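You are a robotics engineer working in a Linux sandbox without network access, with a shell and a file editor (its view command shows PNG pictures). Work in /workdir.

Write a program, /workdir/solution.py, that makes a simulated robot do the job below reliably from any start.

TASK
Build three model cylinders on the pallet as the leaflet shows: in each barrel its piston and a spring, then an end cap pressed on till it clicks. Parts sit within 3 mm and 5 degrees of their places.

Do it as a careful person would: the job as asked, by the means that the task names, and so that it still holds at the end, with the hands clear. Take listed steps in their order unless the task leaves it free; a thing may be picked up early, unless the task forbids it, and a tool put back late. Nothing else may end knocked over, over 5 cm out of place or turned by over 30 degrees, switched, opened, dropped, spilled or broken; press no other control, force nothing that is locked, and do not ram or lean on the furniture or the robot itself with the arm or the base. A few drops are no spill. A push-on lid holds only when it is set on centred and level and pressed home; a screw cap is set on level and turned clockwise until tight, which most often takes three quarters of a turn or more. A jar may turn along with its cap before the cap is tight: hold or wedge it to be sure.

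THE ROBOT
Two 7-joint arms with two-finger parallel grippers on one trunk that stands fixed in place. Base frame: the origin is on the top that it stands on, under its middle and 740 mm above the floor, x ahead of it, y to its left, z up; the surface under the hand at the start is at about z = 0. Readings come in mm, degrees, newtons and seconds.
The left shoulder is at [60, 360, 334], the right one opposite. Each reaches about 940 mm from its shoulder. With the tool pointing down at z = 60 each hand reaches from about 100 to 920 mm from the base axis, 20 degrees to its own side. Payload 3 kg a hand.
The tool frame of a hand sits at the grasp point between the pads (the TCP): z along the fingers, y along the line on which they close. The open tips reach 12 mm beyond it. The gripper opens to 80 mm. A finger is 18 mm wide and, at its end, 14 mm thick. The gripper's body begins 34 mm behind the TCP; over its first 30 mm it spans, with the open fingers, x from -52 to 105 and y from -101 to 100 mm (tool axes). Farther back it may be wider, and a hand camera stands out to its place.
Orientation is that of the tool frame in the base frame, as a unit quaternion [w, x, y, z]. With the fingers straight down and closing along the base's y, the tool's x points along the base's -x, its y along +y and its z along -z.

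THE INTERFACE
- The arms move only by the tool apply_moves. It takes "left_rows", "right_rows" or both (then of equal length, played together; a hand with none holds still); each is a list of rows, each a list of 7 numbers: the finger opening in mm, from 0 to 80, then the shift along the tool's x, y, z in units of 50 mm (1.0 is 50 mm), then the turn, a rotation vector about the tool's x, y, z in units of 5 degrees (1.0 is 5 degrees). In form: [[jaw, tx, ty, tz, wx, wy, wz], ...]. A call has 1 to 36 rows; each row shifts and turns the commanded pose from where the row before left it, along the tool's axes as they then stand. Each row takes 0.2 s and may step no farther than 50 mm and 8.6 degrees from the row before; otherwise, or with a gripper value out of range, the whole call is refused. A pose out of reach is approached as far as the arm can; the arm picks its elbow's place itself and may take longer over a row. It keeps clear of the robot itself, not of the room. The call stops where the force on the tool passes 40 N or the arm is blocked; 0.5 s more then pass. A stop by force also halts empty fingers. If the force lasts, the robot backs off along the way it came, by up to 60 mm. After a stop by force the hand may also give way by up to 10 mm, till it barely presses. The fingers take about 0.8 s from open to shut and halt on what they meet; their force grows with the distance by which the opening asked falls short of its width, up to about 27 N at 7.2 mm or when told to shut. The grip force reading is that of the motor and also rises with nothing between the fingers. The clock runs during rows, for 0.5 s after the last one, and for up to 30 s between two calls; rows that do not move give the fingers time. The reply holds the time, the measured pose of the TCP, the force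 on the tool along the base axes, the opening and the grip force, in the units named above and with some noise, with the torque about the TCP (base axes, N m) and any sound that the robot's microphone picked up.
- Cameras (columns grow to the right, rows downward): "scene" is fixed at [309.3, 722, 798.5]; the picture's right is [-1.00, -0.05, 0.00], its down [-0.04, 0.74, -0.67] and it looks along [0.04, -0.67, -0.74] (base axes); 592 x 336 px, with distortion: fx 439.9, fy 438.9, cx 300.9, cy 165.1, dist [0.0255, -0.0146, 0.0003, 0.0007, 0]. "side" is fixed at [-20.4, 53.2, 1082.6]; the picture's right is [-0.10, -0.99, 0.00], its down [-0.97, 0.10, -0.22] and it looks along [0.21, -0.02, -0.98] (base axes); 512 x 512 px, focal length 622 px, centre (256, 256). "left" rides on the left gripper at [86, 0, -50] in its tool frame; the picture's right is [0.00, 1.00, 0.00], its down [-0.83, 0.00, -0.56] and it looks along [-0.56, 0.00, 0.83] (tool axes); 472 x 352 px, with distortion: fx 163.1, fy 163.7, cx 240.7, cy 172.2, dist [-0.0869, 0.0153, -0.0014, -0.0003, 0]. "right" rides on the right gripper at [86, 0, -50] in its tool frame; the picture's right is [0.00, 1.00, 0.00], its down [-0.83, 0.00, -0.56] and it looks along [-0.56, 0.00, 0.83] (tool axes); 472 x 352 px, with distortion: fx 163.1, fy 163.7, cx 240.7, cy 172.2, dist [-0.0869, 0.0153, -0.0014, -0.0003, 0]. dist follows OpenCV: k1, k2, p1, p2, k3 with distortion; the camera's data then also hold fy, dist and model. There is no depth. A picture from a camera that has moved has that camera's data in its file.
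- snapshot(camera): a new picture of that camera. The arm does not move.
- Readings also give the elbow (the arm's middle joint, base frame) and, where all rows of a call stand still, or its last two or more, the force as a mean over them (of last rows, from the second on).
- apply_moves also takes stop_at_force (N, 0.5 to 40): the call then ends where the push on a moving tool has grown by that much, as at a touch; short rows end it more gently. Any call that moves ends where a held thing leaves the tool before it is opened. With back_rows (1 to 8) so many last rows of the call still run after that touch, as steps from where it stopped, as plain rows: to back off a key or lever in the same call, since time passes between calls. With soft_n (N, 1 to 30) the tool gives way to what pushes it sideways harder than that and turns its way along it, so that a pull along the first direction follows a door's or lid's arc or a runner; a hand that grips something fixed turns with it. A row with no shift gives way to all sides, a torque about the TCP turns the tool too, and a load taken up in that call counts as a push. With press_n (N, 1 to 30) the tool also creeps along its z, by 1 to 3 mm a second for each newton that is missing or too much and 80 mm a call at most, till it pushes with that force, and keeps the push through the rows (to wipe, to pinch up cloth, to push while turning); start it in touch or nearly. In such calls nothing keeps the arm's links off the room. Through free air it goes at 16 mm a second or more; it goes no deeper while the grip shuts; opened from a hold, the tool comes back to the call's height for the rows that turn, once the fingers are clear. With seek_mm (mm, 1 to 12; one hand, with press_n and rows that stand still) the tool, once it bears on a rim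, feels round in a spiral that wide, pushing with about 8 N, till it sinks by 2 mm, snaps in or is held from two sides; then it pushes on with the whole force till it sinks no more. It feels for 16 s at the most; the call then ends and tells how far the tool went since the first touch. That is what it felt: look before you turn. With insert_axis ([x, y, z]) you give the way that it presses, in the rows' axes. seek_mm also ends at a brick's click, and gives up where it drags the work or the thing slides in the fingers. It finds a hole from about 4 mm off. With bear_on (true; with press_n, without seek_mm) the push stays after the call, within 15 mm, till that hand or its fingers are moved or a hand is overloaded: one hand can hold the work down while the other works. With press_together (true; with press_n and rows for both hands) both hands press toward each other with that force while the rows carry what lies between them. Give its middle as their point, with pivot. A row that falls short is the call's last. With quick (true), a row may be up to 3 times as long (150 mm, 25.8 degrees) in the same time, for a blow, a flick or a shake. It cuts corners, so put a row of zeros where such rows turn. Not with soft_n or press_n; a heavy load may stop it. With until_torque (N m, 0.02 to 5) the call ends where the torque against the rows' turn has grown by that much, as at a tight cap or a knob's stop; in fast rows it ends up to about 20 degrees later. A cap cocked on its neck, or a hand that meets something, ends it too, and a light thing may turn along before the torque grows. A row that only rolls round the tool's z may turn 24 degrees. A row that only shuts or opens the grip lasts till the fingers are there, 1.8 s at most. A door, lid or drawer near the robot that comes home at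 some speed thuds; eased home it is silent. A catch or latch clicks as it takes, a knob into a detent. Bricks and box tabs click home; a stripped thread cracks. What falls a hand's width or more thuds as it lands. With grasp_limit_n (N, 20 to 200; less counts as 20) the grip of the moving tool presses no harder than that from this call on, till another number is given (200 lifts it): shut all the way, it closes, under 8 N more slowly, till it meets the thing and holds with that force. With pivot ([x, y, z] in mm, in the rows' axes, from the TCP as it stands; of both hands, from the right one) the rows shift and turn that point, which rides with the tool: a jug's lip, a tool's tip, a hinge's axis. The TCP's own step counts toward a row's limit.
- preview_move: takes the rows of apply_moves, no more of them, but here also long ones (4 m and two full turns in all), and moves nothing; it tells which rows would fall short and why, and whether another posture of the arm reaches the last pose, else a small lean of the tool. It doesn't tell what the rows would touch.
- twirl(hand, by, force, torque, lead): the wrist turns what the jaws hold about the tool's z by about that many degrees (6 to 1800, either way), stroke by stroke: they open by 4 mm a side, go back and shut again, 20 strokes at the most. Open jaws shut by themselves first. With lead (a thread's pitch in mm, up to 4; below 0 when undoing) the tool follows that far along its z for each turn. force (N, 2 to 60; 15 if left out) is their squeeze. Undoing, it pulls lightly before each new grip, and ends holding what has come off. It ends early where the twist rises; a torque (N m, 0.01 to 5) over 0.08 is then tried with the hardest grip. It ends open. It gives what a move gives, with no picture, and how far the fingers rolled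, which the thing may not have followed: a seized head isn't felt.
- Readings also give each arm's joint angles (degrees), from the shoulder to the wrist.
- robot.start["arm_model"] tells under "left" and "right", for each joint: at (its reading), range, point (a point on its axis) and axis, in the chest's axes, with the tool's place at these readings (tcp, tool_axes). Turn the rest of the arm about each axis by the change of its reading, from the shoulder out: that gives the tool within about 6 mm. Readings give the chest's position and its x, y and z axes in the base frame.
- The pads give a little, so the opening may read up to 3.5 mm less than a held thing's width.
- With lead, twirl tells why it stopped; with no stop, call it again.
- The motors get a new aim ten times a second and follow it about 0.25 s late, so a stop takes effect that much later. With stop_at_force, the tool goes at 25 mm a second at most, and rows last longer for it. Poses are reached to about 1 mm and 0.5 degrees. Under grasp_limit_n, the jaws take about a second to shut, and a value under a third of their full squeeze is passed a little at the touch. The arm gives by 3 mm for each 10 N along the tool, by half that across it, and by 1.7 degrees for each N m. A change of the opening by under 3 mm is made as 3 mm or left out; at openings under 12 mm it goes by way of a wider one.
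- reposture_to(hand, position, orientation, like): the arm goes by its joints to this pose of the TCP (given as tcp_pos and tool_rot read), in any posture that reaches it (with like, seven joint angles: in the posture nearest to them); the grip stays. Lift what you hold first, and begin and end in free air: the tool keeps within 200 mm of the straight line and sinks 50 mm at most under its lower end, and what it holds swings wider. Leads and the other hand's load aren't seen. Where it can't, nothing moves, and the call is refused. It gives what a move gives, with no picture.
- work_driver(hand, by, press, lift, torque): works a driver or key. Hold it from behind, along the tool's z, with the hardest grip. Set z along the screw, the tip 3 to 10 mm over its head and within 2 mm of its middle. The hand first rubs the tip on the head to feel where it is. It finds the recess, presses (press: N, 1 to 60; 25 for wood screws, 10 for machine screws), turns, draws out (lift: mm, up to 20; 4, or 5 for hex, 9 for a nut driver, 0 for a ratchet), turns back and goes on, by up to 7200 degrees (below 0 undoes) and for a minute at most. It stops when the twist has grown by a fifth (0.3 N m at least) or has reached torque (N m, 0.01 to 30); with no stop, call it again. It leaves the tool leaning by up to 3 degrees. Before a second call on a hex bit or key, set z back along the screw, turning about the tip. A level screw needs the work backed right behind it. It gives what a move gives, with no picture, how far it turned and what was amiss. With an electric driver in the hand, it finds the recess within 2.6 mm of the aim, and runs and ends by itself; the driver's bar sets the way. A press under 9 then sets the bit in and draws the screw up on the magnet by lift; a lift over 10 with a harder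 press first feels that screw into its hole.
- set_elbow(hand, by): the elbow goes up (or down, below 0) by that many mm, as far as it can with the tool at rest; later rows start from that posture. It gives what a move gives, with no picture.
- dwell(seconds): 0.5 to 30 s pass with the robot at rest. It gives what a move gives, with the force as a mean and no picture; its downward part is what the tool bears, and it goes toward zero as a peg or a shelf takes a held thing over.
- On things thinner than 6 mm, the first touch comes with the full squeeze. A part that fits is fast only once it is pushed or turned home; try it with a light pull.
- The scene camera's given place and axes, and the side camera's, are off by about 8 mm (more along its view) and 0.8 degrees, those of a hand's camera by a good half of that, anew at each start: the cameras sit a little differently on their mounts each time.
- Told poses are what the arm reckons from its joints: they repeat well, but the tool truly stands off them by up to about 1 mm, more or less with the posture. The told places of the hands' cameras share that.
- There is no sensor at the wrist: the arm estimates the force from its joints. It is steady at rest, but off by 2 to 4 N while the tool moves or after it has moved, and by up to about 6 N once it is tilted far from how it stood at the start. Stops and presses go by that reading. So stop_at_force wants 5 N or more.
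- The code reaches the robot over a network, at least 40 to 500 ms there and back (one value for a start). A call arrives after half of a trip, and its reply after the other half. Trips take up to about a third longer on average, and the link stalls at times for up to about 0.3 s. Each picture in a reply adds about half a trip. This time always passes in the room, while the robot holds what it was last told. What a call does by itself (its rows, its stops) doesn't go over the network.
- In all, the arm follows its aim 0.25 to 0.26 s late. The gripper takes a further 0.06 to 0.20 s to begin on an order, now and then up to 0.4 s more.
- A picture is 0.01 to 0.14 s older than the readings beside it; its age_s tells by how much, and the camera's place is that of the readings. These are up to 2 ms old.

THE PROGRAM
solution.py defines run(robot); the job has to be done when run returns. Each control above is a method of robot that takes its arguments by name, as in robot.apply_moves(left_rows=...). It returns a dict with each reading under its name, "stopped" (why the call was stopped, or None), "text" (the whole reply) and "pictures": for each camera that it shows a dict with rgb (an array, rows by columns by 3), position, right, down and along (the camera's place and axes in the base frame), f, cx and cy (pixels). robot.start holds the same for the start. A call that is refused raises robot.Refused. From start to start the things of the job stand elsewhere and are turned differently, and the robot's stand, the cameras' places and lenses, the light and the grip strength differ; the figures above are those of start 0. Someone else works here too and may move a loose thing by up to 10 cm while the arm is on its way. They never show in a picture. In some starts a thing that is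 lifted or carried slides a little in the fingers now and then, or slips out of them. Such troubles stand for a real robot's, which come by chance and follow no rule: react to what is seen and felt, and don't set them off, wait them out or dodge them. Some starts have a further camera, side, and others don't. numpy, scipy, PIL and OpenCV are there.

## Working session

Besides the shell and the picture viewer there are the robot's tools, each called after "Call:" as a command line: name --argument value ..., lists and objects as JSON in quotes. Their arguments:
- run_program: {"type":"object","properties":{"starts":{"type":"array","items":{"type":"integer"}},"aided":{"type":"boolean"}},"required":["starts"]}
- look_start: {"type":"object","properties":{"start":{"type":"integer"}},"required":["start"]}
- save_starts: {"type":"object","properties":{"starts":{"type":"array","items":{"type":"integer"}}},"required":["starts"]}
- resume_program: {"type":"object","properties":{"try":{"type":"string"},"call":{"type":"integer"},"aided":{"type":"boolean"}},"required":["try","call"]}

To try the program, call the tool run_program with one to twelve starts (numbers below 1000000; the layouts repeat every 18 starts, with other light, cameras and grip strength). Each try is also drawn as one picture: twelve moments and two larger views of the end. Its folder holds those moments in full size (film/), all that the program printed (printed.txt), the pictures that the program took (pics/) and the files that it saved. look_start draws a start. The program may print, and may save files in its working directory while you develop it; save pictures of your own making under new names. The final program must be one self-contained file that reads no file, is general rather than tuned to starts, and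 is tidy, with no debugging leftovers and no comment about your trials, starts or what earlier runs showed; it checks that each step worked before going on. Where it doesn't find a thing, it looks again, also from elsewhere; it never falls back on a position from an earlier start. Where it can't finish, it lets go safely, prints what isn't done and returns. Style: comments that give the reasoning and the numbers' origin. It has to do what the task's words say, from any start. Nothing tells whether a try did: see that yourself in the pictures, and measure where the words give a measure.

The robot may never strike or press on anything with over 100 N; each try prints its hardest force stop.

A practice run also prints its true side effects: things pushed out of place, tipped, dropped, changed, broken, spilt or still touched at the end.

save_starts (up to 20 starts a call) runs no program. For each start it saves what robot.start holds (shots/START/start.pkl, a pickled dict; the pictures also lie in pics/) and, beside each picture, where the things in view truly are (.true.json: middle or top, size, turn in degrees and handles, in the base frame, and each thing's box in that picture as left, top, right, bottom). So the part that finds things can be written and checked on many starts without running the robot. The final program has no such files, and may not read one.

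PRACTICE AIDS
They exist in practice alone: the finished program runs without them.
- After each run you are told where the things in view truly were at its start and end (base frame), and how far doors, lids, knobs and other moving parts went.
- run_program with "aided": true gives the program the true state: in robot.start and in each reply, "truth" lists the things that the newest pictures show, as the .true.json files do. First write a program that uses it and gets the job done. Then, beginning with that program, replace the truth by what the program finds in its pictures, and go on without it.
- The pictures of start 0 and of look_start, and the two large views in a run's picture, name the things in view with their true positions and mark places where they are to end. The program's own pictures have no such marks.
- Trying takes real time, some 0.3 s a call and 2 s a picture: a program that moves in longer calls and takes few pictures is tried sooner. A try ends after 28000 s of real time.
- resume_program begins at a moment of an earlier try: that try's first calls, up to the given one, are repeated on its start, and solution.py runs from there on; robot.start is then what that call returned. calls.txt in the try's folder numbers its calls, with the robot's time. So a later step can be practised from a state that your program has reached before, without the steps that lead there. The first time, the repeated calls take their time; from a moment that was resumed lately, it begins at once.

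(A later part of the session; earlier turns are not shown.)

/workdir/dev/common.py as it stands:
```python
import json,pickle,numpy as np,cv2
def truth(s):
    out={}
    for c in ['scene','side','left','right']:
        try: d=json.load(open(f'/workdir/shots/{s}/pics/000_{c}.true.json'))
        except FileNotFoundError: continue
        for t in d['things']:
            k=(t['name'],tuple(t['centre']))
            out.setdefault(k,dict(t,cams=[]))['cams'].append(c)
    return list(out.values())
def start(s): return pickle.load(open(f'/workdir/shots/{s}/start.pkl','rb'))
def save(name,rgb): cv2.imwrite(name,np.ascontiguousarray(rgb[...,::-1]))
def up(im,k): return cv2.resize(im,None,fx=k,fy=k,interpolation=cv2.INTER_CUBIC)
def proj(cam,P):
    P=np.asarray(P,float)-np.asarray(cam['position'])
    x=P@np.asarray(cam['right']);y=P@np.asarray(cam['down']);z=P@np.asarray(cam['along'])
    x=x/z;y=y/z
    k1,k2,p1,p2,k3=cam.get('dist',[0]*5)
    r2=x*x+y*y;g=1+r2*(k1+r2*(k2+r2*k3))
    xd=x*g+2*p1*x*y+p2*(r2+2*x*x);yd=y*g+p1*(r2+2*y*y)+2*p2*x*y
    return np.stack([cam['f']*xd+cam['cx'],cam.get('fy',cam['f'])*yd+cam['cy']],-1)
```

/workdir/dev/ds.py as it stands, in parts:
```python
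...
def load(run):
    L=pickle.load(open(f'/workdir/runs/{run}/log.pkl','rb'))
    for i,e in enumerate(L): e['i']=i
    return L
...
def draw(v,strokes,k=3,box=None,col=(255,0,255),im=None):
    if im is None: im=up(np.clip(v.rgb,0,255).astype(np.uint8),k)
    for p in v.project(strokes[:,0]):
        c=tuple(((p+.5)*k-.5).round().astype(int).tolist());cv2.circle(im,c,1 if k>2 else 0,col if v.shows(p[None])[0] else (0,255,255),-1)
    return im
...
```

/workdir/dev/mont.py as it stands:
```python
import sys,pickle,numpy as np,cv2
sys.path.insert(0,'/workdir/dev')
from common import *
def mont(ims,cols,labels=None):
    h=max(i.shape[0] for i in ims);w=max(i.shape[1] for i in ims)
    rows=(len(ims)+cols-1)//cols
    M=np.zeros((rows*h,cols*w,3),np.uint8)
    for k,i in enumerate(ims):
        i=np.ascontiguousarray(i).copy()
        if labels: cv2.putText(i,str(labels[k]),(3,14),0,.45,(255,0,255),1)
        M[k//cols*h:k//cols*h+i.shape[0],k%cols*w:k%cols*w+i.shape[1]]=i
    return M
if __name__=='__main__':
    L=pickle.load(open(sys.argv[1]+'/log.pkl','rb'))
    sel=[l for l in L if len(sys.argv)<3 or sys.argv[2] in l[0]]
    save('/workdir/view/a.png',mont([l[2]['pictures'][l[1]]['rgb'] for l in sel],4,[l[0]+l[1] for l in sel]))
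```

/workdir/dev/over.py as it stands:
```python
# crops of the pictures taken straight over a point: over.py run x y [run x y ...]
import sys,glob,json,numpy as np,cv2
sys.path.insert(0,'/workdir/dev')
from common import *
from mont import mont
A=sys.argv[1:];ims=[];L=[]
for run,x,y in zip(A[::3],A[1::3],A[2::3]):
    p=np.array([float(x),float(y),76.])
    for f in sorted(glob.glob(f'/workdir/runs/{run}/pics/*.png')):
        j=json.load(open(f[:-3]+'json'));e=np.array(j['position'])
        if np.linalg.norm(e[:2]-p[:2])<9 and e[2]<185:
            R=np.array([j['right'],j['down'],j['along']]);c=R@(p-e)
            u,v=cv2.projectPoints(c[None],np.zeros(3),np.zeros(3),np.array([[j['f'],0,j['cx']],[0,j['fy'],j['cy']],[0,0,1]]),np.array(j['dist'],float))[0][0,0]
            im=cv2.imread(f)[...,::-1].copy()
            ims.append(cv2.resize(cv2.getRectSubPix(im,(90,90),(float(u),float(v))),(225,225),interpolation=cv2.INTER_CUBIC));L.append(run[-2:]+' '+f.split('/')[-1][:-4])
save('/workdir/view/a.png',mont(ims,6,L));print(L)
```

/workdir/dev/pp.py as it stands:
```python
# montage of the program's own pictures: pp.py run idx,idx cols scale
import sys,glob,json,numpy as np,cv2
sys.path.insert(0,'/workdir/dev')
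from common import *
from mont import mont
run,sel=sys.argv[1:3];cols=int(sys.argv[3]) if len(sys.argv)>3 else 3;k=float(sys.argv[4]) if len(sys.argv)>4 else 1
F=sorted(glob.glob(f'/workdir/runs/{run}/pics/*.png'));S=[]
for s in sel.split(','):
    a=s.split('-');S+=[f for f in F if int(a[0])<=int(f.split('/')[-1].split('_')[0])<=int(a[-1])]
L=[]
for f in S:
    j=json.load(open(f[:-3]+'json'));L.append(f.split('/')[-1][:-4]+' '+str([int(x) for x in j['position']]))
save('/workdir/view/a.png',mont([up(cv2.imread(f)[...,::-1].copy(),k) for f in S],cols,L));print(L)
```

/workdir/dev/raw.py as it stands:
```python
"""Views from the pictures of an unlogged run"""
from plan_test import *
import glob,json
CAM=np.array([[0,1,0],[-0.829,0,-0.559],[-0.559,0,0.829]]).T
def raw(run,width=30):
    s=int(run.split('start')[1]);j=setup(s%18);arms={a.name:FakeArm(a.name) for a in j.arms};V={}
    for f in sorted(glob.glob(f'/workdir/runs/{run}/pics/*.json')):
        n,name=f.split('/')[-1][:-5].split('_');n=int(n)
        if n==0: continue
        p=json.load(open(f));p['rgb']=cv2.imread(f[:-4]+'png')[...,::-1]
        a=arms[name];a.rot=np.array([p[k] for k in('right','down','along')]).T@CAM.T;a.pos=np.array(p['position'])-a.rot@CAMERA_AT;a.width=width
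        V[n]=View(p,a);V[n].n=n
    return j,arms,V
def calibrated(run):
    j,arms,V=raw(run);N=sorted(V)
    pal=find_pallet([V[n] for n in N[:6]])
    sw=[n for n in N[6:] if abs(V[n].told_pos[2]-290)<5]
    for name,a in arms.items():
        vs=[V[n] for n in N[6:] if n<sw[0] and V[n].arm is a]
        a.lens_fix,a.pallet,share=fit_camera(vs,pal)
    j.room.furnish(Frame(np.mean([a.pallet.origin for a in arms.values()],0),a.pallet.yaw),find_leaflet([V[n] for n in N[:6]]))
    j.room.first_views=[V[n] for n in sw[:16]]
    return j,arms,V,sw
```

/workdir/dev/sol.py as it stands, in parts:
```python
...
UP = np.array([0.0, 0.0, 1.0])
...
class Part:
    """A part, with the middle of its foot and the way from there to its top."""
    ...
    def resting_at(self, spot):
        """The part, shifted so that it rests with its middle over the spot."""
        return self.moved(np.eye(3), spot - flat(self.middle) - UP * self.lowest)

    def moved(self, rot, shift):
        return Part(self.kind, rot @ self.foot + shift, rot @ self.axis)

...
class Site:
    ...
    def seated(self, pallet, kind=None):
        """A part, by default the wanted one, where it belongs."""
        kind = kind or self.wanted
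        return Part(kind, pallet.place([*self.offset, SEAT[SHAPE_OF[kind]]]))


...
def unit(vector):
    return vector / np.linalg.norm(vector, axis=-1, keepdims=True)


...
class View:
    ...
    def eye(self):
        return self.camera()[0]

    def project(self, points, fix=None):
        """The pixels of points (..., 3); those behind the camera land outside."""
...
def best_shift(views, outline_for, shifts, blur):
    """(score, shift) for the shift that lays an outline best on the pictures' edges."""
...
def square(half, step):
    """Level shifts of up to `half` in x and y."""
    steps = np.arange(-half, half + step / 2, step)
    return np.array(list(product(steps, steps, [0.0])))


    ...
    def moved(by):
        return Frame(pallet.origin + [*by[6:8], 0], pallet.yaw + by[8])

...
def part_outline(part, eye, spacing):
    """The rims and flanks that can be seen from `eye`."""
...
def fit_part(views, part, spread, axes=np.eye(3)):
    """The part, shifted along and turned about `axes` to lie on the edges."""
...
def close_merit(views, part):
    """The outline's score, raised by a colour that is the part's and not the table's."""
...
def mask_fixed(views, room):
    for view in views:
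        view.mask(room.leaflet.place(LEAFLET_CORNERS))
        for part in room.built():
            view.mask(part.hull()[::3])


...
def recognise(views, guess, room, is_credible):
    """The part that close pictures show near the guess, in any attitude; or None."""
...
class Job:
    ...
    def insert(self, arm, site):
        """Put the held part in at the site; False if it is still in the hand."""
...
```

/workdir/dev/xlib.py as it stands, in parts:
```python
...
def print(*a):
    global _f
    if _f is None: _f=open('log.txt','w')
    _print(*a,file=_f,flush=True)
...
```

Call:
run_program --starts '[99,100,101,102,103,104,105,106,107,108,109,110]'

```text
start 99: the program ran to its end; ended at 662 s after 540 calls; force stops 0; side effects: none; picture: runs/039_start99/film.png
truly, at the start (base frame, mm): red cylinder barrel middle [418.0, 180.0, 16.0], turned 54.0 degrees; brass rod piston middle [361.0, 330.0, 22.0], turned 77.0 degrees; return spring middle [173.0, 202.0, 9.0], turned -4.0 degrees; black cylinder barrel middle [300.0, -44.0, 16.0], turned -144.0 degrees; nylon rod piston middle [492.0, -140.0, 22.0], turned -158.0 degrees; return spring middle [403.0, 436.0, 9.0], turned 173.0 degrees; silver cylinder barrel middle [236.0, -218.0, 16.0], turned 57.0 degrees; brass rod piston middle [329.0, -221.0, 22.0], turned -24.0 degrees; return spring middle [188.0, 49.0, 9.0], turned -23.0 degrees; cylinder end cap middle [291.0, 326.0, 6.0], turned 109.0 degrees; cylinder end cap middle [323.0, 453.0, 6.0], turned -163.0 degrees; cylinder end cap middle [301.0, -150.0, 6.0], turned -157.0 degrees; leaflet middle [585.0, 120.0, 133.0], turned -98.0 degrees; build pallet middle [290.0, 130.0, 30.0], turned -90.0 degrees
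truly, at the end (base frame, mm): red cylinder barrel middle [260.0, 182.0, 63.0], turned 69.0 degrees; brass rod piston middle [260.0, 182.0, 73.0], turned 72.0 degrees; return spring middle [260.0, 181.0, 68.0], turned 52.0 degrees; black cylinder barrel middle [261.0, 76.0, 63.0], turned -146.0 degrees; nylon rod piston middle [261.0, 76.0, 73.0], turned 177.0 degrees; return spring middle [262.0, 77.0, 68.0], turned 115.0 degrees; silver cylinder barrel middle [318.0, 77.0, 63.0], turned 107.0 degrees; brass rod piston middle [318.0, 77.0, 73.0], turned -5.0 degrees; return spring middle [318.0, 77.0, 68.0], turned -8.0 degrees; cylinder end cap middle [260.0, 182.0, 83.0], turned 104.0 degrees; cylinder end cap middle [318.0, 77.0, 83.0], turned 173.0 degrees; cylinder end cap middle [261.0, 76.0, 83.0], turned -135.0 degrees
truly, parts that move: brown spares box inner wall turns from 90 (shut) to 0 (open) degrees: -0 at the start, -0 to -0 on the way, -0 at the end

start 100: the program ran to its end; ended at 700 s after 564 calls; force stops 0; side effects: none; picture: runs/039_start100/film.png
truly, at the start (base frame, mm): red cylinder barrel middle [119.0, 86.0, 16.0], turned 55.0 degrees; brass rod piston middle [412.0, 29.0, 22.0], turned -132.0 degrees; return spring middle [412.0, 167.0, 9.0], turned 49.0 degrees; black cylinder barrel middle [406.0, -364.0, 16.0], turned 123.0 degrees; nylon rod piston middle [391.0, -186.0, 22.0], turned -150.0 degrees; return spring middle [264.0, 351.0, 9.0], turned 60.0 degrees; silver cylinder barrel middle [242.0, -234.0, 16.0], turned 17.0 degrees; brass rod piston middle [272.0, -150.0, 22.0], turned -130.0 degrees; return spring middle [189.0, -340.0, 9.0], turned -68.0 degrees; cylinder end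 cap middle [266.0, 251.0, 6.0], turned -25.0 degrees; cylinder end cap middle [377.0, 337.0, 6.0], turned -63.0 degrees; cylinder end cap middle [307.0, -406.0, 6.0], turned 113.0 degrees; leaflet middle [580.0, 5.0, 133.0], turned -86.0 degrees
truly, at the end (base frame, mm): red cylinder barrel middle [261.0, 83.0, 63.0], turned 8.0 degrees; brass rod piston middle [261.0, 83.0, 73.0], turned -157.0 degrees; return spring middle [262.0, 84.0, 68.0], turned 15.0 degrees; black cylinder barrel middle [261.0, -22.0, 63.0], turned 169.0 degrees; nylon rod piston middle [261.0, -22.0, 73.0], turned -125.0 degrees; return spring middle [261.0, -22.0, 68.0], turned 54.0 degrees; silver cylinder barrel middle [320.0, -22.0, 63.0], turned 22.0 degrees; brass rod piston middle [320.0, -22.0, 73.0], turned -125.0 degrees; return spring middle [319.0, -22.0, 68.0], turned 67.0 degrees; cylinder end cap middle [261.0, 83.0, 83.0], turned -30.0 degrees; cylinder end cap middle [261.0, -22.0, 83.0], turned -83.0 degrees; cylinder end cap middle [320.0, -22.0, 83.0], turned 154.0 degrees

start 101: the program ran to its end; ended at 745 s after 633 calls; force stops 0; side effects: none; picture: runs/039_start101/film.png
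truly, at the start (base frame, mm): red cylinder barrel middle [299.0, 295.0, 16.0], turned 136.0 degrees; brass rod piston middle [203.0, 295.0, 22.0], turned -90.0 degrees; return spring middle [470.0, 351.0, 9.0], turned -121.0 degrees; black cylinder barrel middle [157.0, -199.0, 16.0], turned 114.0 degrees; nylon rod piston middle [179.0, 15.0, 22.0], turned -99.0 degrees; return spring middle [403.0, 444.0, 9.0], turned -98.0 degrees; silver cylinder barrel middle [179.0, 104.0, 16.0], turned -34.0 degrees; brass rod piston middle [346.0, -66.0, 22.0], turned -167.0 degrees; return spring middle [181.0, -65.0, 9.0], turned -113.0 degrees; cylinder end cap middle [355.0, 396.0, 6.0], turned 174.0 degrees; cylinder end cap middle [309.0, 519.0, 6.0], turned -78.0 degrees; cylinder end cap middle [295.0, -24.0, 6.0], turned 96.0 degrees; leaflet middle [589.0, 88.0, 133.0], turned -96.0 degrees; build pallet middle [290.0, 130.0, 30.0], turned -90.0 degrees
truly, at the end (base frame, mm): red cylinder barrel middle [261.0, 183.0, 63.0], turned 130.0 degrees; brass rod piston middle [319.0, 77.0, 73.0], turned 155.0 degrees; return spring middle [261.0, 78.0, 68.0], turned -163.0 degrees; black cylinder barrel middle [261.0, 77.0, 63.0], turned 149.0 degrees; nylon rod piston middle [261.0, 78.0, 73.0], turned -104.0 degrees; return spring middle [319.0, 77.0, 68.0], turned -142.0 degrees; silver cylinder barrel middle [319.0, 77.0, 63.0], turned 1.0 degrees; brass rod piston middle [261.0, 183.0, 73.0], turned -85.0 degrees; return spring middle [260.0, 183.0, 68.0], turned -113.0 degrees; cylinder end cap middle [319.0, 77.0, 83.0], turned 134.0 degrees; cylinder end cap middle [261.0, 77.0, 83.0], turned -143.0 degrees; cylinder end cap middle [261.0, 183.0, 83.0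], turned 70.0 degrees
truly, parts that move: brown spares box inner wall turns from 90 (shut) to 0 (open) degrees: -0 at the start, -0 to -0 on the way, -0 at the end

start 102: the program ran to its end; ended at 1834 s after 1320 calls; force stops 0; side effects: none; picture: runs/039_start102/film.png
truly, at the start (base frame, mm): red cylinder barrel middle [174.0, 140.0, 16.0], turned 30.0 degrees; brass rod piston middle [155.0, 25.0, 22.0], turned -100.0 degrees; return spring middle [333.0, 143.0, 9.0], turned 56.0 degrees; black cylinder barrel middle [396.0, -102.0, 16.0], turned -24.0 degrees; nylon rod piston middle [383.0, -373.0, 22.0], turned -172.0 degrees; return spring middle [245.0, 217.0, 9.0], turned 98.0 degrees; silver cylinder barrel middle [396.0, -225.0, 16.0], turned 22.0 degrees; brass rod piston middle [461.0, -248.0, 22.0], turned 70.0 degrees; return spring middle [334.0, -224.0, 9.0], turned -38.0 degrees; cylinder end cap middle [162.0, 222.0, 6.0], turned 120.0 degrees; cylinder end cap middle [318.0, 401.0, 6.0], turned 111.0 degrees; cylinder end cap middle [116.0, -84.0, 6.0], turned 160.0 degrees; leaflet middle [580.0, 39.0, 133.0], turned -96.0 degrees; build pallet middle [290.0, -20.0, 30.0], turned -90.0 degrees
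truly, at the end (base frame, mm): red cylinder barrel middle [261.0, 33.0, 63.0], turned 2.0 degrees; brass rod piston middle [155.0, 25.0, 22.0], turned -100.0 degrees; return spring middle [333.0, 143.0, 9.0], turned 56.0 degrees; black cylinder barrel middle [261.0, -72.0, 63.0], turned 22.0 degrees; nylon rod piston middle [261.0, -72.0, 73.0], turned -166.0 degrees; return spring middle [261.0, -72.0, 68.0], turned 93.0 degrees; silver cylinder barrel middle [319.0, -74.0, 63.0], turned 31.0 degrees; brass rod piston middle [319.0, -74.0, 73.0], turned 31.0 degrees; return spring middle [319.0, -74.0, 68.0], turned -34.0 degrees; cylinder end cap middle [261.0, -72.0, 83.0], turned 41.0 degrees; cylinder end cap middle [318.0, 401.0, 6.0], turned 111.0 degrees; cylinder end cap middle [319.0, -74.0, 83.0], turned -137.0 degrees
Giving up on the brass piston for the red barrel: all tries failed.
Not done: the cylinder with the red barrel, from its brass piston on.

start 103: the program ran to its end; ended at 863 s after 697 calls; force stops 0; side effects: none; picture: runs/039_start103/film.png
truly, at the start (base frame, mm): red cylinder barrel middle [402.0, 47.0, 16.0], turned 48.0 degrees; brass rod piston middle [391.0, 146.0, 22.0], turned 27.0 degrees; return spring middle [237.0, 191.0, 9.0], turned -104.0 degrees; black cylinder barrel middle [378.0, -259.0, 16.0], turned -171.0 degrees; nylon rod piston middle [425.0, -76.0, 22.0], turned 22.0 degrees; return spring middle [119.0, 215.0, 9.0], turned -148.0 degrees; silver cylinder barrel middle [352.0, -451.0, 16.0], turned -42.0 degrees; brass rod piston middle [119.0, -36.0, 22.0], turned 50.0 degrees; return spring middle [189.0, -100.0, 9.0], turned 42.0 degrees; cylinder end cap middle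 [345.0, 226.0, 6.0], turned 79.0 degrees; cylinder end cap middle [323.0, 315.0, 6.0], turned -161.0 degrees; cylinder end cap middle [196.0, -374.0, 6.0], turned -4.0 degrees; leaflet middle [576.0, -83.0, 133.0], turned -88.0 degrees; build pallet middle [290.0, -20.0, 30.0], turned -90.0 degrees
truly, at the end (base frame, mm): red cylinder barrel middle [260.0, 34.0, 63.0], turned 10.0 degrees; brass rod piston middle [261.0, 34.0, 73.0], turned 1.0 degrees; return spring middle [262.0, 33.0, 68.0], turned -112.0 degrees; black cylinder barrel middle [261.0, -73.0, 63.0], turned -176.0 degrees; nylon rod piston middle [261.0, -73.0, 73.0], turned 37.0 degrees; silver cylinder barrel middle [319.0, -74.0, 63.0], turned -1.0 degrees; brass rod piston middle [319.0, -74.0, 73.0], turned 61.0 degrees; return spring middle [261.0, -72.0, 68.0], turned -22.0 degrees; cylinder end cap middle [260.0, 34.0, 83.0], turned 85.0 degrees; cylinder end cap middle [261.0, -73.0, 83.0], turned 179.0 degrees; cylinder end cap middle [319.0, -74.0, 83.0], turned 145.0 degrees

start 104: the program ran to its end; ended at 720 s after 543 calls; force stops 0; side effects: none; picture: runs/039_start104/film.png
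truly, at the start (base frame, mm): red cylinder barrel middle [139.0, 86.0, 16.0], turned 14.0 degrees; brass rod piston middle [397.0, 95.0, 22.0], turned -6.0 degrees; return spring middle [102.0, 183.0, 9.0], turned -52.0 degrees; black cylinder barrel middle [95.0, -223.0, 16.0], turned -155.0 degrees; nylon rod piston middle [315.0, -144.0, 22.0], turned -149.0 degrees; return spring middle [219.0, 311.0, 9.0], turned -158.0 degrees; silver cylinder barrel middle [412.0, -20.0, 16.0], turned -66.0 degrees; brass rod piston middle [449.0, -113.0, 22.0], turned 128.0 degrees; return spring middle [433.0, -208.0, 9.0], turned -25.0 degrees; cylinder end cap middle [383.0, 220.0, 6.0], turned -97.0 degrees; cylinder end cap middle [333.0, 358.0, 6.0], turned 112.0 degrees; cylinder end cap middle [271.0, -49.0, 6.0], turned -27.0 degrees; leaflet middle [576.0, 203.0, 133.0], turned -86.0 degrees; build pallet middle [290.0, 130.0, 30.0], turned -90.0 degrees
truly, at the end (base frame, mm): red cylinder barrel middle [262.0, 183.0, 63.0], turned 49.0 degrees; brass rod piston middle [320.0, 77.0, 73.0], turned -17.0 degrees; return spring middle [261.0, 78.0, 68.0], turned -82.0 degrees; black cylinder barrel middle [262.0, 78.0, 63.0], turned 140.0 degrees; nylon rod piston middle [262.0, 78.0, 73.0], turned -154.0 degrees; return spring middle [319.0, 78.0, 68.0], turned 86.0 degrees; silver cylinder barrel middle [320.0, 77.0, 63.0], turned -67.0 degrees; brass rod piston middle [262.0, 183.0, 73.0], turned 153.0 degrees; return spring middle [262.0, 183.0, 68.0], turned -1.0 degrees; cylinder end cap middle [320.0, 77.0, 83.0], turned 104.0 degrees; cylinder end cap middle [262.0, 78.0, 83.0], turned 93.0 degrees; cylinder end cap middle [262.0, 183.0, 83.0],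 turned -31.0 degrees
truly, parts that move: brown spares box inner wall turns from 90 (shut) to 0 (open) degrees: -0 at the start, -0 to -0 on the way, -0 at the end; brown spares box wall top turns from 90 (shut) to 0 (open) degrees: -0 at the start, -0 to -0 on the way, -0 at the end

start 105: the program ran to its end; ended at 675 s after 504 calls; force stops 0; side effects: none; picture: runs/039_start105/film.png
truly, at the start (base frame, mm): red cylinder barrel middle [192.0, 231.0, 16.0], turned 47.0 degrees; brass rod piston middle [148.0, 5.0, 22.0], turned 60.0 degrees; return spring middle [207.0, 99.0, 9.0], turned 114.0 degrees; black cylinder barrel middle [184.0, -256.0, 16.0], turned 127.0 degrees; nylon rod piston middle [382.0, -171.0, 22.0], turned 127.0 degrees; return spring middle [219.0, 425.0, 9.0], turned -168.0 degrees; silver cylinder barrel middle [345.0, -240.0, 16.0], turned 177.0 degrees; brass rod piston middle [235.0, -183.0, 22.0], turned 160.0 degrees; return spring middle [349.0, -331.0, 9.0], turned 126.0 degrees; cylinder end cap middle [212.0, 159.0, 6.0], turned -4.0 degrees; cylinder end cap middle [383.0, 398.0, 6.0], turned -85.0 degrees; cylinder end cap middle [280.0, -452.0, 6.0], turned 178.0 degrees; leaflet middle [588.0, -62.0, 133.0], turned -87.0 degrees; build pallet middle [290.0, -20.0, 30.0], turned -90.0 degrees
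truly, at the end (base frame, mm): red cylinder barrel middle [261.0, 33.0, 63.0], turned -7.0 degrees; brass rod piston middle [319.0, -74.0, 73.0], turned -60.0 degrees; return spring middle [260.0, -73.0, 68.0], turned -170.0 degrees; black cylinder barrel middle [261.0, -73.0, 63.0], turned -138.0 degrees; nylon rod piston middle [261.0, -73.0, 73.0], turned 113.0 degrees; return spring middle [320.0, -74.0, 68.0], turned 31.0 degrees; silver cylinder barrel middle [319.0, -74.0, 63.0], turned -178.0 degrees; brass rod piston middle [261.0, 32.0, 73.0], turned 165.0 degrees; return spring middle [261.0, 33.0, 68.0], turned 131.0 degrees; cylinder end cap middle [261.0, 33.0, 83.0], turned -19.0 degrees; cylinder end cap middle [261.0, -73.0, 83.0], turned -112.0 degrees; cylinder end cap middle [319.0, -74.0, 83.0], turned -133.0 degrees

start 106: the program ran to its end; ended at 626 s after 530 calls; force stops 0; side effects: none; picture: runs/039_start106/film.png
truly, at the start (base frame, mm): red cylinder barrel middle [348.0, 151.0, 16.0], turned 147.0 degrees; brass rod piston middle [181.0, 36.0, 22.0], turned -141.0 degrees; return spring middle [419.0, 210.0, 9.0], turned -53.0 degrees; black cylinder barrel middle [398.0, -153.0, 16.0], turned -47.0 degrees; nylon rod piston middle [415.0, -82.0, 22.0], turned 13.0 degrees; return spring middle [359.0, 211.0, 9.0], turned -36.0 degrees; silver cylinder barrel middle [275.0, -331.0, 16.0], turned -52.0 degrees; brass rod piston middle [200.0, -139.0, 22.0], turned -98.0 degrees; return spring middle [384.0, -381.0, 9.0], turned -44.0 degrees; cylinder end cap middle [151.0, 215.0, 6.0], turned 11.0 degrees; cylinder end cap middle [300.0, 329.0, 6.0], turned -70.0 degrees; cylinder end cap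 middle [329.0, -231.0, 6.0], turned 96.0 degrees; leaflet middle [553.0, -150.0, 133.0], turned -91.0 degrees
truly, at the end (base frame, mm): red cylinder barrel middle [260.0, 34.0, 63.0], turned 152.0 degrees; brass rod piston middle [320.0, -73.0, 73.0], turned -156.0 degrees; return spring middle [261.0, 35.0, 68.0], turned -77.0 degrees; black cylinder barrel middle [261.0, -73.0, 63.0], turned 7.0 degrees; nylon rod piston middle [261.0, -73.0, 73.0], turned -13.0 degrees; return spring middle [261.0, -73.0, 68.0], turned -64.0 degrees; silver cylinder barrel middle [320.0, -73.0, 63.0], turned 14.0 degrees; brass rod piston middle [260.0, 34.0, 73.0], turned -54.0 degrees; return spring middle [320.0, -74.0, 68.0], turned -14.0 degrees; cylinder end cap middle [261.0, -73.0, 83.0], turned -71.0 degrees; cylinder end cap middle [260.0, 34.0, 83.0], turned -74.0 degrees; cylinder end cap middle [320.0, -73.0, 83.0], turned 115.0 degrees

start 107: the program ran to its end; ended at 783 s after 521 calls; force stops 0; side effects: none; picture: runs/039_start107/film.png
truly, at the start (base frame, mm): red cylinder barrel middle [389.0, 213.0, 16.0], turned -82.0 degrees; brass rod piston middle [442.0, 225.0, 22.0], turned 9.0 degrees; return spring middle [453.0, 291.0, 9.0], turned -174.0 degrees; black cylinder barrel middle [298.0, -91.0, 16.0], turned -174.0 degrees; nylon rod piston middle [405.0, -181.0, 22.0], turned 110.0 degrees; return spring middle [337.0, 382.0, 9.0], turned 57.0 degrees; silver cylinder barrel middle [359.0, -27.0, 16.0], turned 32.0 degrees; brass rod piston middle [306.0, -151.0, 22.0], turned 54.0 degrees; return spring middle [206.0, 90.0, 9.0], turned 36.0 degrees; cylinder end cap middle [468.0, 451.0, 6.0], turned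 42.0 degrees; cylinder end cap middle [283.0, 553.0, 6.0], turned -177.0 degrees; cylinder end cap middle [397.0, -117.0, 6.0], turned 44.0 degrees; leaflet middle [589.0, 161.0, 133.0], turned -89.0 degrees; build pallet middle [290.0, 130.0, 30.0], turned -90.0 degrees
truly, at the end (base frame, mm): red cylinder barrel middle [261.0, 184.0, 63.0], turned -47.0 degrees; brass rod piston middle [262.0, 184.0, 73.0], turned 34.0 degrees; return spring middle [261.0, 77.0, 68.0], turned 156.0 degrees; black cylinder barrel middle [262.0, 76.0, 63.0], turned -170.0 degrees; nylon rod piston middle [262.0, 77.0, 73.0], turned 135.0 degrees; return spring middle [262.0, 184.0, 68.0], turned 53.0 degrees; silver cylinder barrel middle [319.0, 77.0, 63.0], turned 4.0 degrees; brass rod piston middle [320.0, 77.0, 73.0], turned 74.0 degrees; cylinder end cap middle [262.0, 76.0, 83.0], turned 20.0 degrees; cylinder end cap middle [319.0, 77.0, 83.0], turned 124.0 degrees; cylinder end cap middle [261.0, 184.0, 83.0], turned 60.0 degrees
truly, parts that move: brown spares box inner wall turns from 90 (shut) to 0 (open) degrees: -0 at the start, -0 to -0 on the way, -0 at the end; brown spares box wall top turns from 90 (shut) to 0 (open) degrees: -0 at the start, -0 to -0 on the way, -0 at the end

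start 108: the program ran to its end; ended at 659 s after 561 calls; force stops 0; side effects: none; picture: runs/039_start108/film.png
truly, at the start (base frame, mm): red cylinder barrel middle [352.0, 194.0, 16.0], turned -28.0 degrees; brass rod piston middle [152.0, 79.0, 22.0], turned -88.0 degrees; return spring middle [456.0, -8.0, 9.0], turned -105.0 degrees; black cylinder barrel middle [287.0, -225.0, 16.0], turned 101.0 degrees; nylon rod piston middle [233.0, -152.0, 22.0], turned 80.0 degrees; return spring middle [273.0, 263.0, 9.0], turned 6.0 degrees; silver cylinder barrel middle [130.0, -97.0, 16.0], turned 4.0 degrees; brass rod piston middle [147.0, -180.0, 22.0], turned 136.0 degrees; return spring middle [415.0, -90.0, 9.0], turned -43.0 degrees; cylinder end cap middle [423.0, 274.0, 6.0], turned -162.0 degrees; cylinder end cap middle [352.0, 331.0, 6.0], turned 85.0 degrees; cylinder end cap middle [411.0, -269.0, 6.0], turned -165.0 degrees; leaflet middle [593.0, 108.0, 133.0], turned -93.0 degrees
truly, at the end (base frame, mm): red cylinder barrel middle [262.0, 82.0, 63.0], turned -23.0 degrees; brass rod piston middle [319.0, -24.0, 73.0], turned -58.0 degrees; return spring middle [319.0, -24.0, 68.0], turned -64.0 degrees; black cylinder barrel middle [260.0, -23.0, 63.0], turned 106.0 degrees; nylon rod piston middle [261.0, -23.0, 73.0], turned 86.0 degrees; return spring middle [262.0, -23.0, 68.0], turned -14.0 degrees; silver cylinder barrel middle [320.0, -23.0, 63.0], turned 48.0 degrees; brass rod piston middle [262.0, 82.0, 73.0], turned 161.0 degrees; return spring middle [262.0, 82.0, 68.0], turned -8.0 degrees; cylinder end cap middle [260.0, -23.0, 83.0], turned 178.0 degrees; cylinder end cap middle [320.0, -23.0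, 83.0], turned 67.0 degrees; cylinder end cap middle [262.0, 82.0, 83.0], turned -128.0 degrees

start 109: the program ran to its end; ended at 736 s after 562 calls; force stops 0; side effects: none; picture: runs/039_start109/film.png
truly, at the start (base frame, mm): red cylinder barrel middle [267.0, 322.0, 16.0], turned 79.0 degrees; brass rod piston middle [140.0, 212.0, 22.0], turned 147.0 degrees; return spring middle [373.0, 343.0, 9.0], turned -103.0 degrees; black cylinder barrel middle [90.0, -179.0, 16.0], turned -128.0 degrees; nylon rod piston middle [163.0, -48.0, 22.0], turned -31.0 degrees; return spring middle [276.0, 505.0, 9.0], turned -55.0 degrees; silver cylinder barrel middle [148.0, -111.0, 16.0], turned 3.0 degrees; brass rod piston middle [342.0, -117.0, 22.0], turned 173.0 degrees; return spring middle [172.0, -269.0, 9.0], turned -148.0 degrees; cylinder end cap middle [377.0, 153.0, 6.0], turned 65.0 degrees; cylinder end cap middle [295.0, 438.0, 6.0], turned -4.0 degrees; cylinder end cap middle [104.0, -48.0, 6.0], turned 171.0 degrees; leaflet middle [560.0, 45.0, 133.0], turned -92.0 degrees; build pallet middle [240.0, 80.0, 30.0], turned -90.0 degrees
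truly, at the end (base frame, mm): red cylinder barrel middle [212.0, 134.0, 63.0], turned 73.0 degrees; brass rod piston middle [269.0, 27.0, 73.0], turned 102.0 degrees; return spring middle [211.0, 132.0, 68.0], turned -110.0 degrees; black cylinder barrel middle [211.0, 27.0, 63.0], turned -103.0 degrees; nylon rod piston middle [211.0, 27.0, 73.0], turned 4.0 degrees; return spring middle [210.0, 27.0, 68.0], turned -119.0 degrees; silver cylinder barrel middle [269.0, 27.0, 63.0], turned 29.0 degrees; brass rod piston middle [212.0, 133.0, 73.0], turned -179.0 degrees; return spring middle [269.0, 26.0, 68.0], turned -7.0 degrees; cylinder end cap middle [212.0, 134.0, 83.0], turned 59.0 degrees; cylinder end cap middle [211.0, 27.0, 83.0], turned -39.0 degrees; cylinder end cap middle [269.0, 27.0, 83.0], turned -167.0 degrees

start 110: the program ran to its end; ended at 892 s after 786 calls; force stops 0; side effects: none; picture: runs/039_start110/film.png
truly, at the start (base frame, mm): red cylinder barrel middle [423.0, 102.0, 16.0], turned 68.0 degrees; brass rod piston middle [364.0, 264.0, 22.0], turned 39.0 degrees; return spring middle [286.0, 177.0, 9.0], turned 81.0 degrees; black cylinder barrel middle [321.0, -223.0, 16.0], turned -10.0 degrees; nylon rod piston middle [143.0, -246.0, 22.0], turned -101.0 degrees; return spring middle [234.0, 295.0, 9.0], turned -6.0 degrees; silver cylinder barrel middle [254.0, -251.0, 16.0], turned 66.0 degrees; brass rod piston middle [381.0, -122.0, 22.0], turned -153.0 degrees; return spring middle [468.0, -185.0, 9.0], turned -54.0 degrees; cylinder end cap middle [140.0, 196.0, 6.0], turned 149.0 degrees; cylinder end cap middle [174.0, 377.0, 6.0], turned 77.0 degrees; cylinder end cap middle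 [271.0, -126.0, 6.0], turned -140.0 degrees; leaflet middle [602.0, 86.0, 133.0], turned -102.0 degrees; build pallet middle [290.0, 30.0, 30.0], turned -90.0 degrees
truly, at the end (base frame, mm): red cylinder barrel middle [260.0, 84.0, 63.0], turned 83.0 degrees; brass rod piston middle [319.0, -22.0, 73.0], turned 29.0 degrees; return spring middle [319.0, -22.0, 68.0], turned -149.0 degrees; black cylinder barrel middle [261.0, -24.0, 63.0], turned -37.0 degrees; nylon rod piston middle [261.0, -24.0, 73.0], turned 103.0 degrees; return spring middle [260.0, -23.0, 68.0], turned -82.0 degrees; silver cylinder barrel middle [319.0, -23.0, 63.0], turned 71.0 degrees; brass rod piston middle [260.0, 84.0, 73.0], turned -167.0 degrees; return spring middle [261.0, 84.0, 68.0], turned -38.0 degrees; cylinder end cap middle [260.0, 84.0, 83.0], turned 115.0 degrees; cylinder end cap middle [319.0, -23.0, 83.0], turned 74.0 degrees; cylinder end cap middle [261.0, -24.0, 83.0], turned -97.0 degrees
```

```bash
cd /workdir && cp solution.py dev/final_candidate_3.py && python3 dev/over.py 039_start103 319 -73 039_start107 319 77 >/dev/null && python3 -c "
import cv2;im=cv2.imread('view/a.png');cv2.imwrite('view/b.png',cv2.resize(im,None,fx=.6,fy=.6,interpolation=cv2.INTER_AREA))" && python3 - <<'EOF'
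import glob,json,numpy as np
F=sorted(glob.glob('/workdir/runs/039_start102/pics/*.json'),key=lambda f:int(f.split('/')[-1].split('_')[0]))
out=[]
for f in F:
    n=int(f.split('/')[-1].split('_')[0]);p=json.load(open(f))['position']
    if 225<n<520: out.append(f"{n}{f.split('_')[-1][0]}({p[0]:.0f},{p[1]:.0f},{p[2]:.0f})")
print(' '.join(out))
EOF
```

```text
227r(261,-230,290) 230r(384,-220,292) 233r(384,-19,291) 236r(220,-51,290) 239r(229,-60,292) 247l(385,420,290) 250l(289,440,290) 253l(261,520,292) 257l(260,230,288) 260l(385,219,291) 263l(384,19,292) 266l(220,50,289) 269l(231,60,290) 273l(332,-237,175) 276l(389,-230,156) 279l(329,-291,156) 282l(317,-269,156) 286l(347,-251,136) 290l(378,-278,124) 293l(311,-224,102) 295l(312,-223,76) 301l(320,-74,199) 304l(259,-13,139) 313l(321,-74,165) 322r(374,-262,164) 325r(375,-264,115) 327r(375,-264,93) 339r(385,-419,291) 342r(288,-440,291) 345r(261,-520,292) 348r(260,-230,291) 351r(385,-220,291) 354r(384,-19,291) 358r(220,-51,292) 361r(230,-60,291) 368l(386,420,290) 371l(289,439,290) 374l(261,520,290) 378l(260,229,289) 381l(386,221,290) 384l(385,19,290) 387l(220,49,290) 390l(230,60,290) 394l(307,28,169) 397l(360,44,150) 400l(348,-0,189) 403l(310,-28,150) 406l(295,-6,150) 409l(322,18,128) 414l(364,-10,154) 417l(312,-10,140) 419l(302,-11,114) 425l(385,420,289) 428l(290,440,290) 431l(261,519,291) 434l(260,229,289) 438l(386,220,290) 441l(384,19,291) 444l(220,51,292) 447l(230,59,290) 454r(385,-420,292) 457r(289,-440,291) 460r(260,-521,292) 464r(261,-229,291) 467r(385,-220,291) 470r(384,-19,292) 473r(220,-51,292) 476r(229,-59,291) 480r(313,-49,171) 483r(367,-66,150) 486r(357,-29,181) 489r(354,-22,190) 492r(319,7,150) 495r(302,-15,151) 498r(330,-38,130) 503r(361,-13,162) 506r(327,-13,136) 511r(367,-14,162) 519l(365,-15,161)
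```

View /workdir/view/b.png

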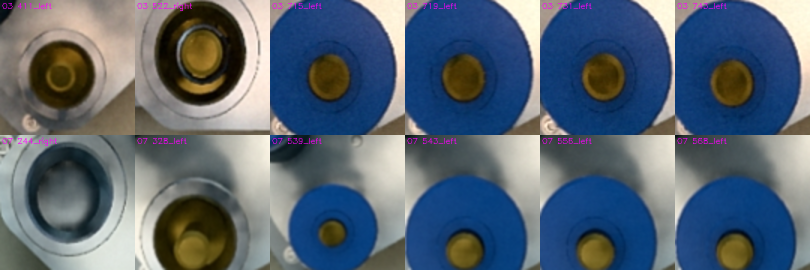

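```bash
cd /workdir && sed -i 's/<9 and e\[2\]<185/<16 and e[2]<215/' dev/over.py && python3 dev/over.py 039_start107 319 77 && python3 -c "
import cv2;im=cv2.imread('view/a.png');cv2.imwrite('view/b.png',cv2.resize(im,None,fx=.6,fy=.6,interpolation=cv2.INTER_AREA))" && python3 dev/pp.py 039_start102 327,354,394,397,400,406,414,417,419,441,483,489,503,506,511 5 0.62 >/dev/null
```

```text
['07 041_right', '07 230_right', '07 244_right', '07 317_left', '07 328_left', '07 421_right', '07 539_left', '07 543_left', '07 556_left', '07 568_left']
```

View /workdir/view/b.png

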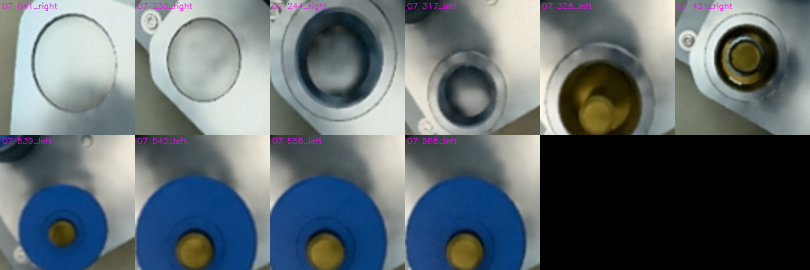

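View /workdir/view/a.png

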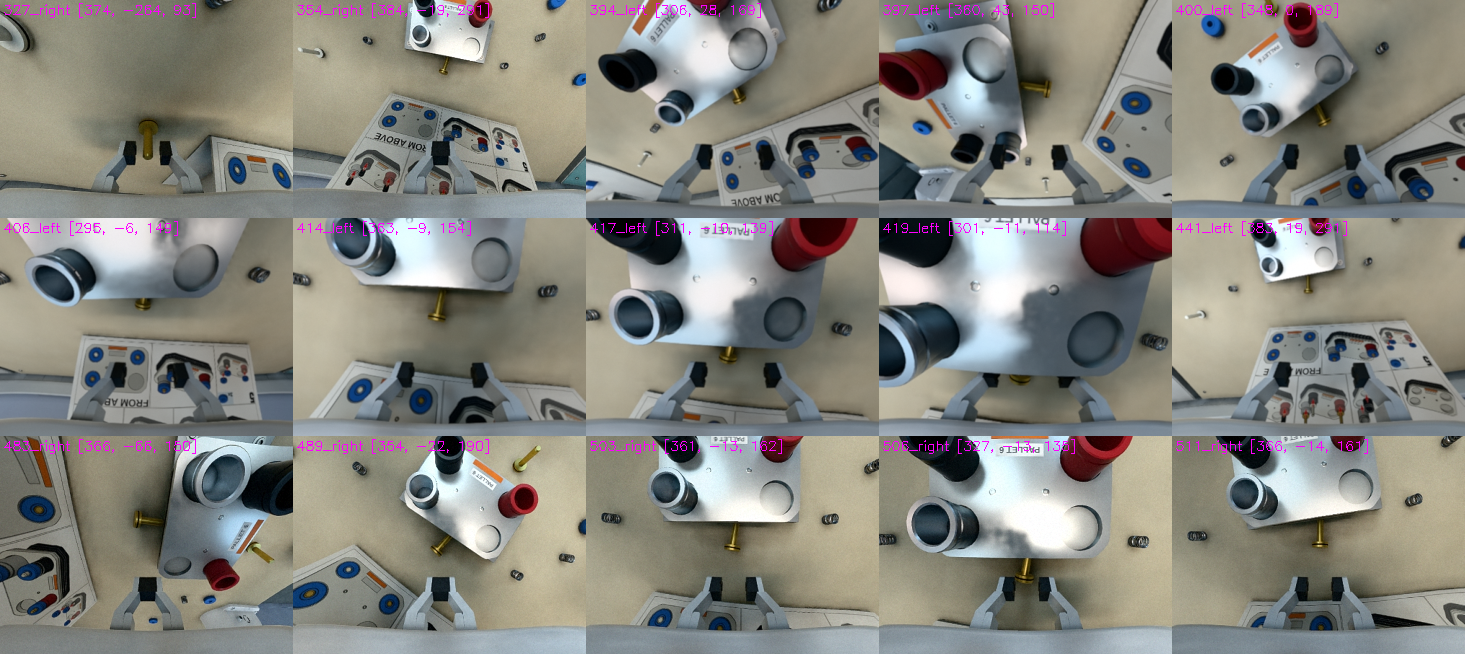

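```bash
cd /workdir && python3 - <<'EOF'
import glob,json,numpy as np
F=sorted(glob.glob('/workdir/runs/039_start102/pics/*.json'),key=lambda f:int(f.split('/')[-1].split('_')[0]))
out=[]
CAM=np.array([[0,1,0],[-0.829,0,-0.559],[-0.559,0,0.829]]).T
for f in F:
    n=int(f.split('/')[-1].split('_')[0]);j=json.load(open(f));p=np.array(j['position'])
    R=np.array([j[k] for k in('right','down','along')]).T@CAM.T;t=p-R@[86,0,-50]
    yaw=np.degrees(np.arctan2(R[1,1],R[0,1]))-90;pitch=np.degrees(np.arctan2(R[2,0],-R[2,2]))
    if 410<n<1150:
        s='.' if p[2]>260 else f" {n}{f.split('_')[-1][0]}({t[0]:.0f},{t[1]:.0f},{t[2]:.0f}|{yaw:.0f},{pitch:.0f})"
        out.append(s)
print(''.join(out))
EOF
```

```text
 414l(425,-7,76|2,22) 417l(373,-7,61|3,22) 419l(363,-8,36|3,22)................ 480r(384,-1,121|34,-0) 483r(361,20,100|-266,-0) 486r(376,20,97|69,28) 489r(396,6,104|34,30) 492r(396,-31,100|-26,-0) 495r(395,-17,117|-1,-10) 498r(402,10,80|34,-0) 503r(413,-13,77|0,29) 506r(378,-13,50|0,29) 511r(417,-22,76|-9,29) 519l(416,-14,76|1,28) 522l(380,-14,49|1,29)................ 581r(375,8,120|35,-0) 584r(351,29,102|-265,-0) 587r(367,28,96|70,28) 590r(388,16,105|35,30) 593r(387,-22,101|-25,0) 596r(386,-7,116|0,-10) 599r(392,19,81|35,-0) 604r(274,-16,112|-176,-0) 607r(369,-10,57|-176,-23) 609r(360,-11,33|-176,-23)................ 669l(377,-21,120|-36,-0) 672l(353,-41,100|-96,-0) 675l(369,-41,95|-71,28) 678l(389,-29,103|-36,30) 681l(389,10,99|24,-0) 684l(390,-6,115|-1,-10) 687l(393,-33,80|-36,-0) 691l(277,-15,110|-178,-0) 694l(372,-11,55|-178,-22) 697l(362,-12,32|-178,-22)................ 756r(377,10,122|35,-0) 759r(352,31,101|-265,-0) 762r(368,30,96|70,28) 766r(388,18,104|35,30) 769r(388,-20,101|-24,-0) 772r(388,-5,117|0,-11) 775r(393,21,80|35,0) 779r(413,-9,77|3,29) 782r(372,-10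,54|3,29)................ 840l(377,-21,119|-36,-0) 843l(352,-41,99|-96,-0) 846l(388,-28,103|-36,30) 849l(389,9,99|24,-0) 852l(389,-6,116|-1,-10) 855l(393,-33,80|-35,-0) 859l(403,-16,76|-8,36) 862l(388,-15,67|-8,36) 864l(368,-14,40|-8,36) 869l(402,-15,109|-2,36) 872l(386,-16,68|-3,36) 874l(368,-14,40|-3,36) 884r(431,-9,76|5,15) 892l(441,-3,76|4,8) 896l(426,-13,75|1,22) 899l(376,-14,68|2,22) 904l(276,-11,111|-182,-0) 907l(377,-13,67|-182,-22) 909l(366,-14,40|-182,-22)................ 971r(377,10,121|35,-0) 974r(351,31,101|-265,-0) 977r(368,31,96|70,28) 980r(388,18,105|35,30) 983r(388,-20,100|-25,-0) 986r(388,-6,117|0,-10) 989r(393,21,81|35,-0) 993r(431,-8,76|3,15) 996r(383,-15,50|3,15) 998r(377,-15,26|3,15) 1009r(431,-181,121|18,-0) 1012r(414,-153,101|78,-0) 1016r(433,-214,101|-42,-0) 1019r(438,-198,117|-17,-10) 1022r(451,-175,80|18,-0) 1026r(472,-131,153|40,-0) 1029r(407,-188,47|40,-0) 1034r(457,-143,151|40,15) 1037r(416,-182,48|39,15) 1039r(408,-187,18|40,15) 1044r(469,-134,152|39,-0) 1047r(407,-188,47|40,-0) 1049r(408,-187,17|40,-0) 1060r(499,-254,121|10,-0) 1063r(485,-224,101|70,-0) 1066r(495,-286,101|-50,-0) 1069r(499,-254,171|10,-0) 1072r(485,-224,151|70,-0) 1075r(496,-286,152|-50,-0) 1078r(503,-273,166|-25,-10) 1081r(517,-252,131|9,-0) 1085r(480,-270,76|-58,53) 1089r(501,-302,50|-58,53) 1091r(479,-267,18|-58,53) 1102r(532,-398,134|-3,-0) 1105r(525,-366,114|57,-0) 1108r(539,-377,109|32,28) 1111r(522,-429,114|-63,-0) 1115r(532,-416,130|-38,-10) 1119r(552,-399,93|-3,-0) 1123r(587,-403,77|0,-0) 1126r(501,-403,65|0,-0) 1128r(501,-403,45|0,-0) 1139r(499,-325,133|3,-0) 1142r(490,-296,113|63,-0) 1145r(513,-325,118|3,30) 1148r(493,-357,113|-57,-0)
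```

```bash
cd /workdir && cat > dev/t_102.py <<'EOF'
import sys
sys.path.insert(0,'/workdir/dev')
from raw import *
from ds import draw
from mont import mont
from common import save
import sol
np.set_printoptions(suppress=True,precision=2)
j,arms,V,sw=calibrated('039_start102');room=j.room
for s in room.sites: s.parts=[s.seated(room.pallet)]
SETS=[(394,409),(480,498),(581,599),(669,687),(756,775),(840,855),(971,989)]
if __name__=='__main__':
  ims=[]
  for a,b in SETS:
    vs=[V[n] for n in sorted(V) if a<=n<=b]
    guess=Part('brass piston',np.zeros(3),unit(np.array([-1,0,-0.2]))).resting_at(np.array([360.,-12,0]))
    mask_fixed(vs,room)
    p=recognise(vs,guess,room,bool)
    print(a,'free' ,p and (p.foot,p.axis,round(p.lowest,1),round(close_merit(vs,p),2)))
    for lv in(0,7,14):
        g=guess.moved(np.eye(3),lv*UP);sc,sh=best_shift(vs,lambda v:part_outline(g,v.eye,4),square(12,2),2.0)
        q=fit_part(vs,g.moved(np.eye(3),sh),[3,3,3,10,10,10]);print('    ',lv,q.foot,q.axis,round(q.lowest,1),round(close_merit(vs,q),2))
    if a in(394,669):
        for v in vs[:4]:
            im=draw(v,part_outline(p or q,v.eye,1.5),3);c=(v.project((p or q).middle)*3).astype(int)
            ims.append(cv2.getRectSubPix(im,(260,260),(float(c[0]),float(c[1]))))
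  save('/workdir/view/a.png',mont(ims,4,['']*len(ims)))
EOF
python3 dev/t_102.py
```

```text
394 free (array([382.43, -17.41,  10.19]), array([-0.92,  0.23,  0.32]), np.float64(-1.4), np.float64(0.7))
     0 [385.3  -17.56  12.83] [-0.97  0.14 -0.22] -1.6 0.52
     7 [383.82 -17.39  18.64] [-0.98  0.03 -0.18] 5.1 0.34
     14 [385.27  -8.83  26.05] [-0.98 -0.09 -0.17] 12.6 0.37
480 free (array([384.08, -17.44,  13.62]), array([-0.95,  0.23, -0.2 ]), np.float64(-0.0), np.float64(0.65))
     0 [385.02 -16.64  13.21] [-0.99  0.01 -0.15] -0.2 0.6
     7 [384.39 -16.93  15.67] [-0.99 -0.01 -0.15] 2.3 0.6
     14 [383.22 -20.21  27.14] [-0.98 -0.   -0.18] 13.6 0.5
581 free (array([386.89, -19.78,  13.62]), array([-0.86,  0.47, -0.2 ]), np.float64(-0.0), np.float64(0.56))
     0 [386.39 -16.61  11.51] [-0.97 -0.03 -0.24] -4.0 0.5
     7 [384.61 -17.33  16.56] [-0.98 -0.02 -0.19] 3.0 0.49
     14 [383.31 -18.45  27.18] [-0.97  0.   -0.23] 12.2 0.38
669 free (array([388.16, -18.7 ,  13.63]), array([-0.95,  0.23, -0.2 ]), np.float64(-0.0), np.float64(0.57))
     0 [388.34 -17.23  12.01] [-0.98 -0.07 -0.21] -2.1 0.51
     7 [385.77 -17.75  20.11] [-0.96 -0.05 -0.28] 3.1 0.45
     14 [386.82 -10.09  25.61] [-0.97 -0.   -0.24] 10.1 0.36
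756 free (array([381.85, -17.45,  11.22]), array([-0.91,  0.26,  0.31]), np.float64(-0.4), np.float64(0.7))
     0 [385.7  -16.58  12.18] [-0.98  0.01 -0.21] -2.1 0.43
     7 [384.48 -17.6   18.22] [-0.98 -0.   -0.22] 3.6 0.51
     14 [383.21 -19.06  27.69] [-0.97  0.04 -0.23] 12.9 0.4
840 free (array([381.86, -17.34,  10.9 ]), array([-0.9 ,  0.25,  0.35]), np.float64(-0.6), np.float64(0.71))
     0 [385.06 -17.54  13.55] [-0.96  0.15 -0.22] -1.1 0.52
     7 [383.71 -17.34  19.25] [-0.98  0.01 -0.2 ] 5.6 0.32
     14 [385.01  -8.79  27.01] [-0.98 -0.07 -0.17] 13.5 0.35
971 free (array([384.58, -18.04,  13.62]), array([-0.94,  0.28, -0.2 ]), np.float64(-0.0), np.float64(0.57))
     0 [386.1  -16.45  12.89] [-0.96 -0.04 -0.26] -3.3 0.53
     7 [384.42 -17.5   18.19] [-0.98 -0.02 -0.21] 4.1 0.52
     14 [383.3  -18.98  27.06] [-0.98  0.02 -0.22] 12.6 0.4
```

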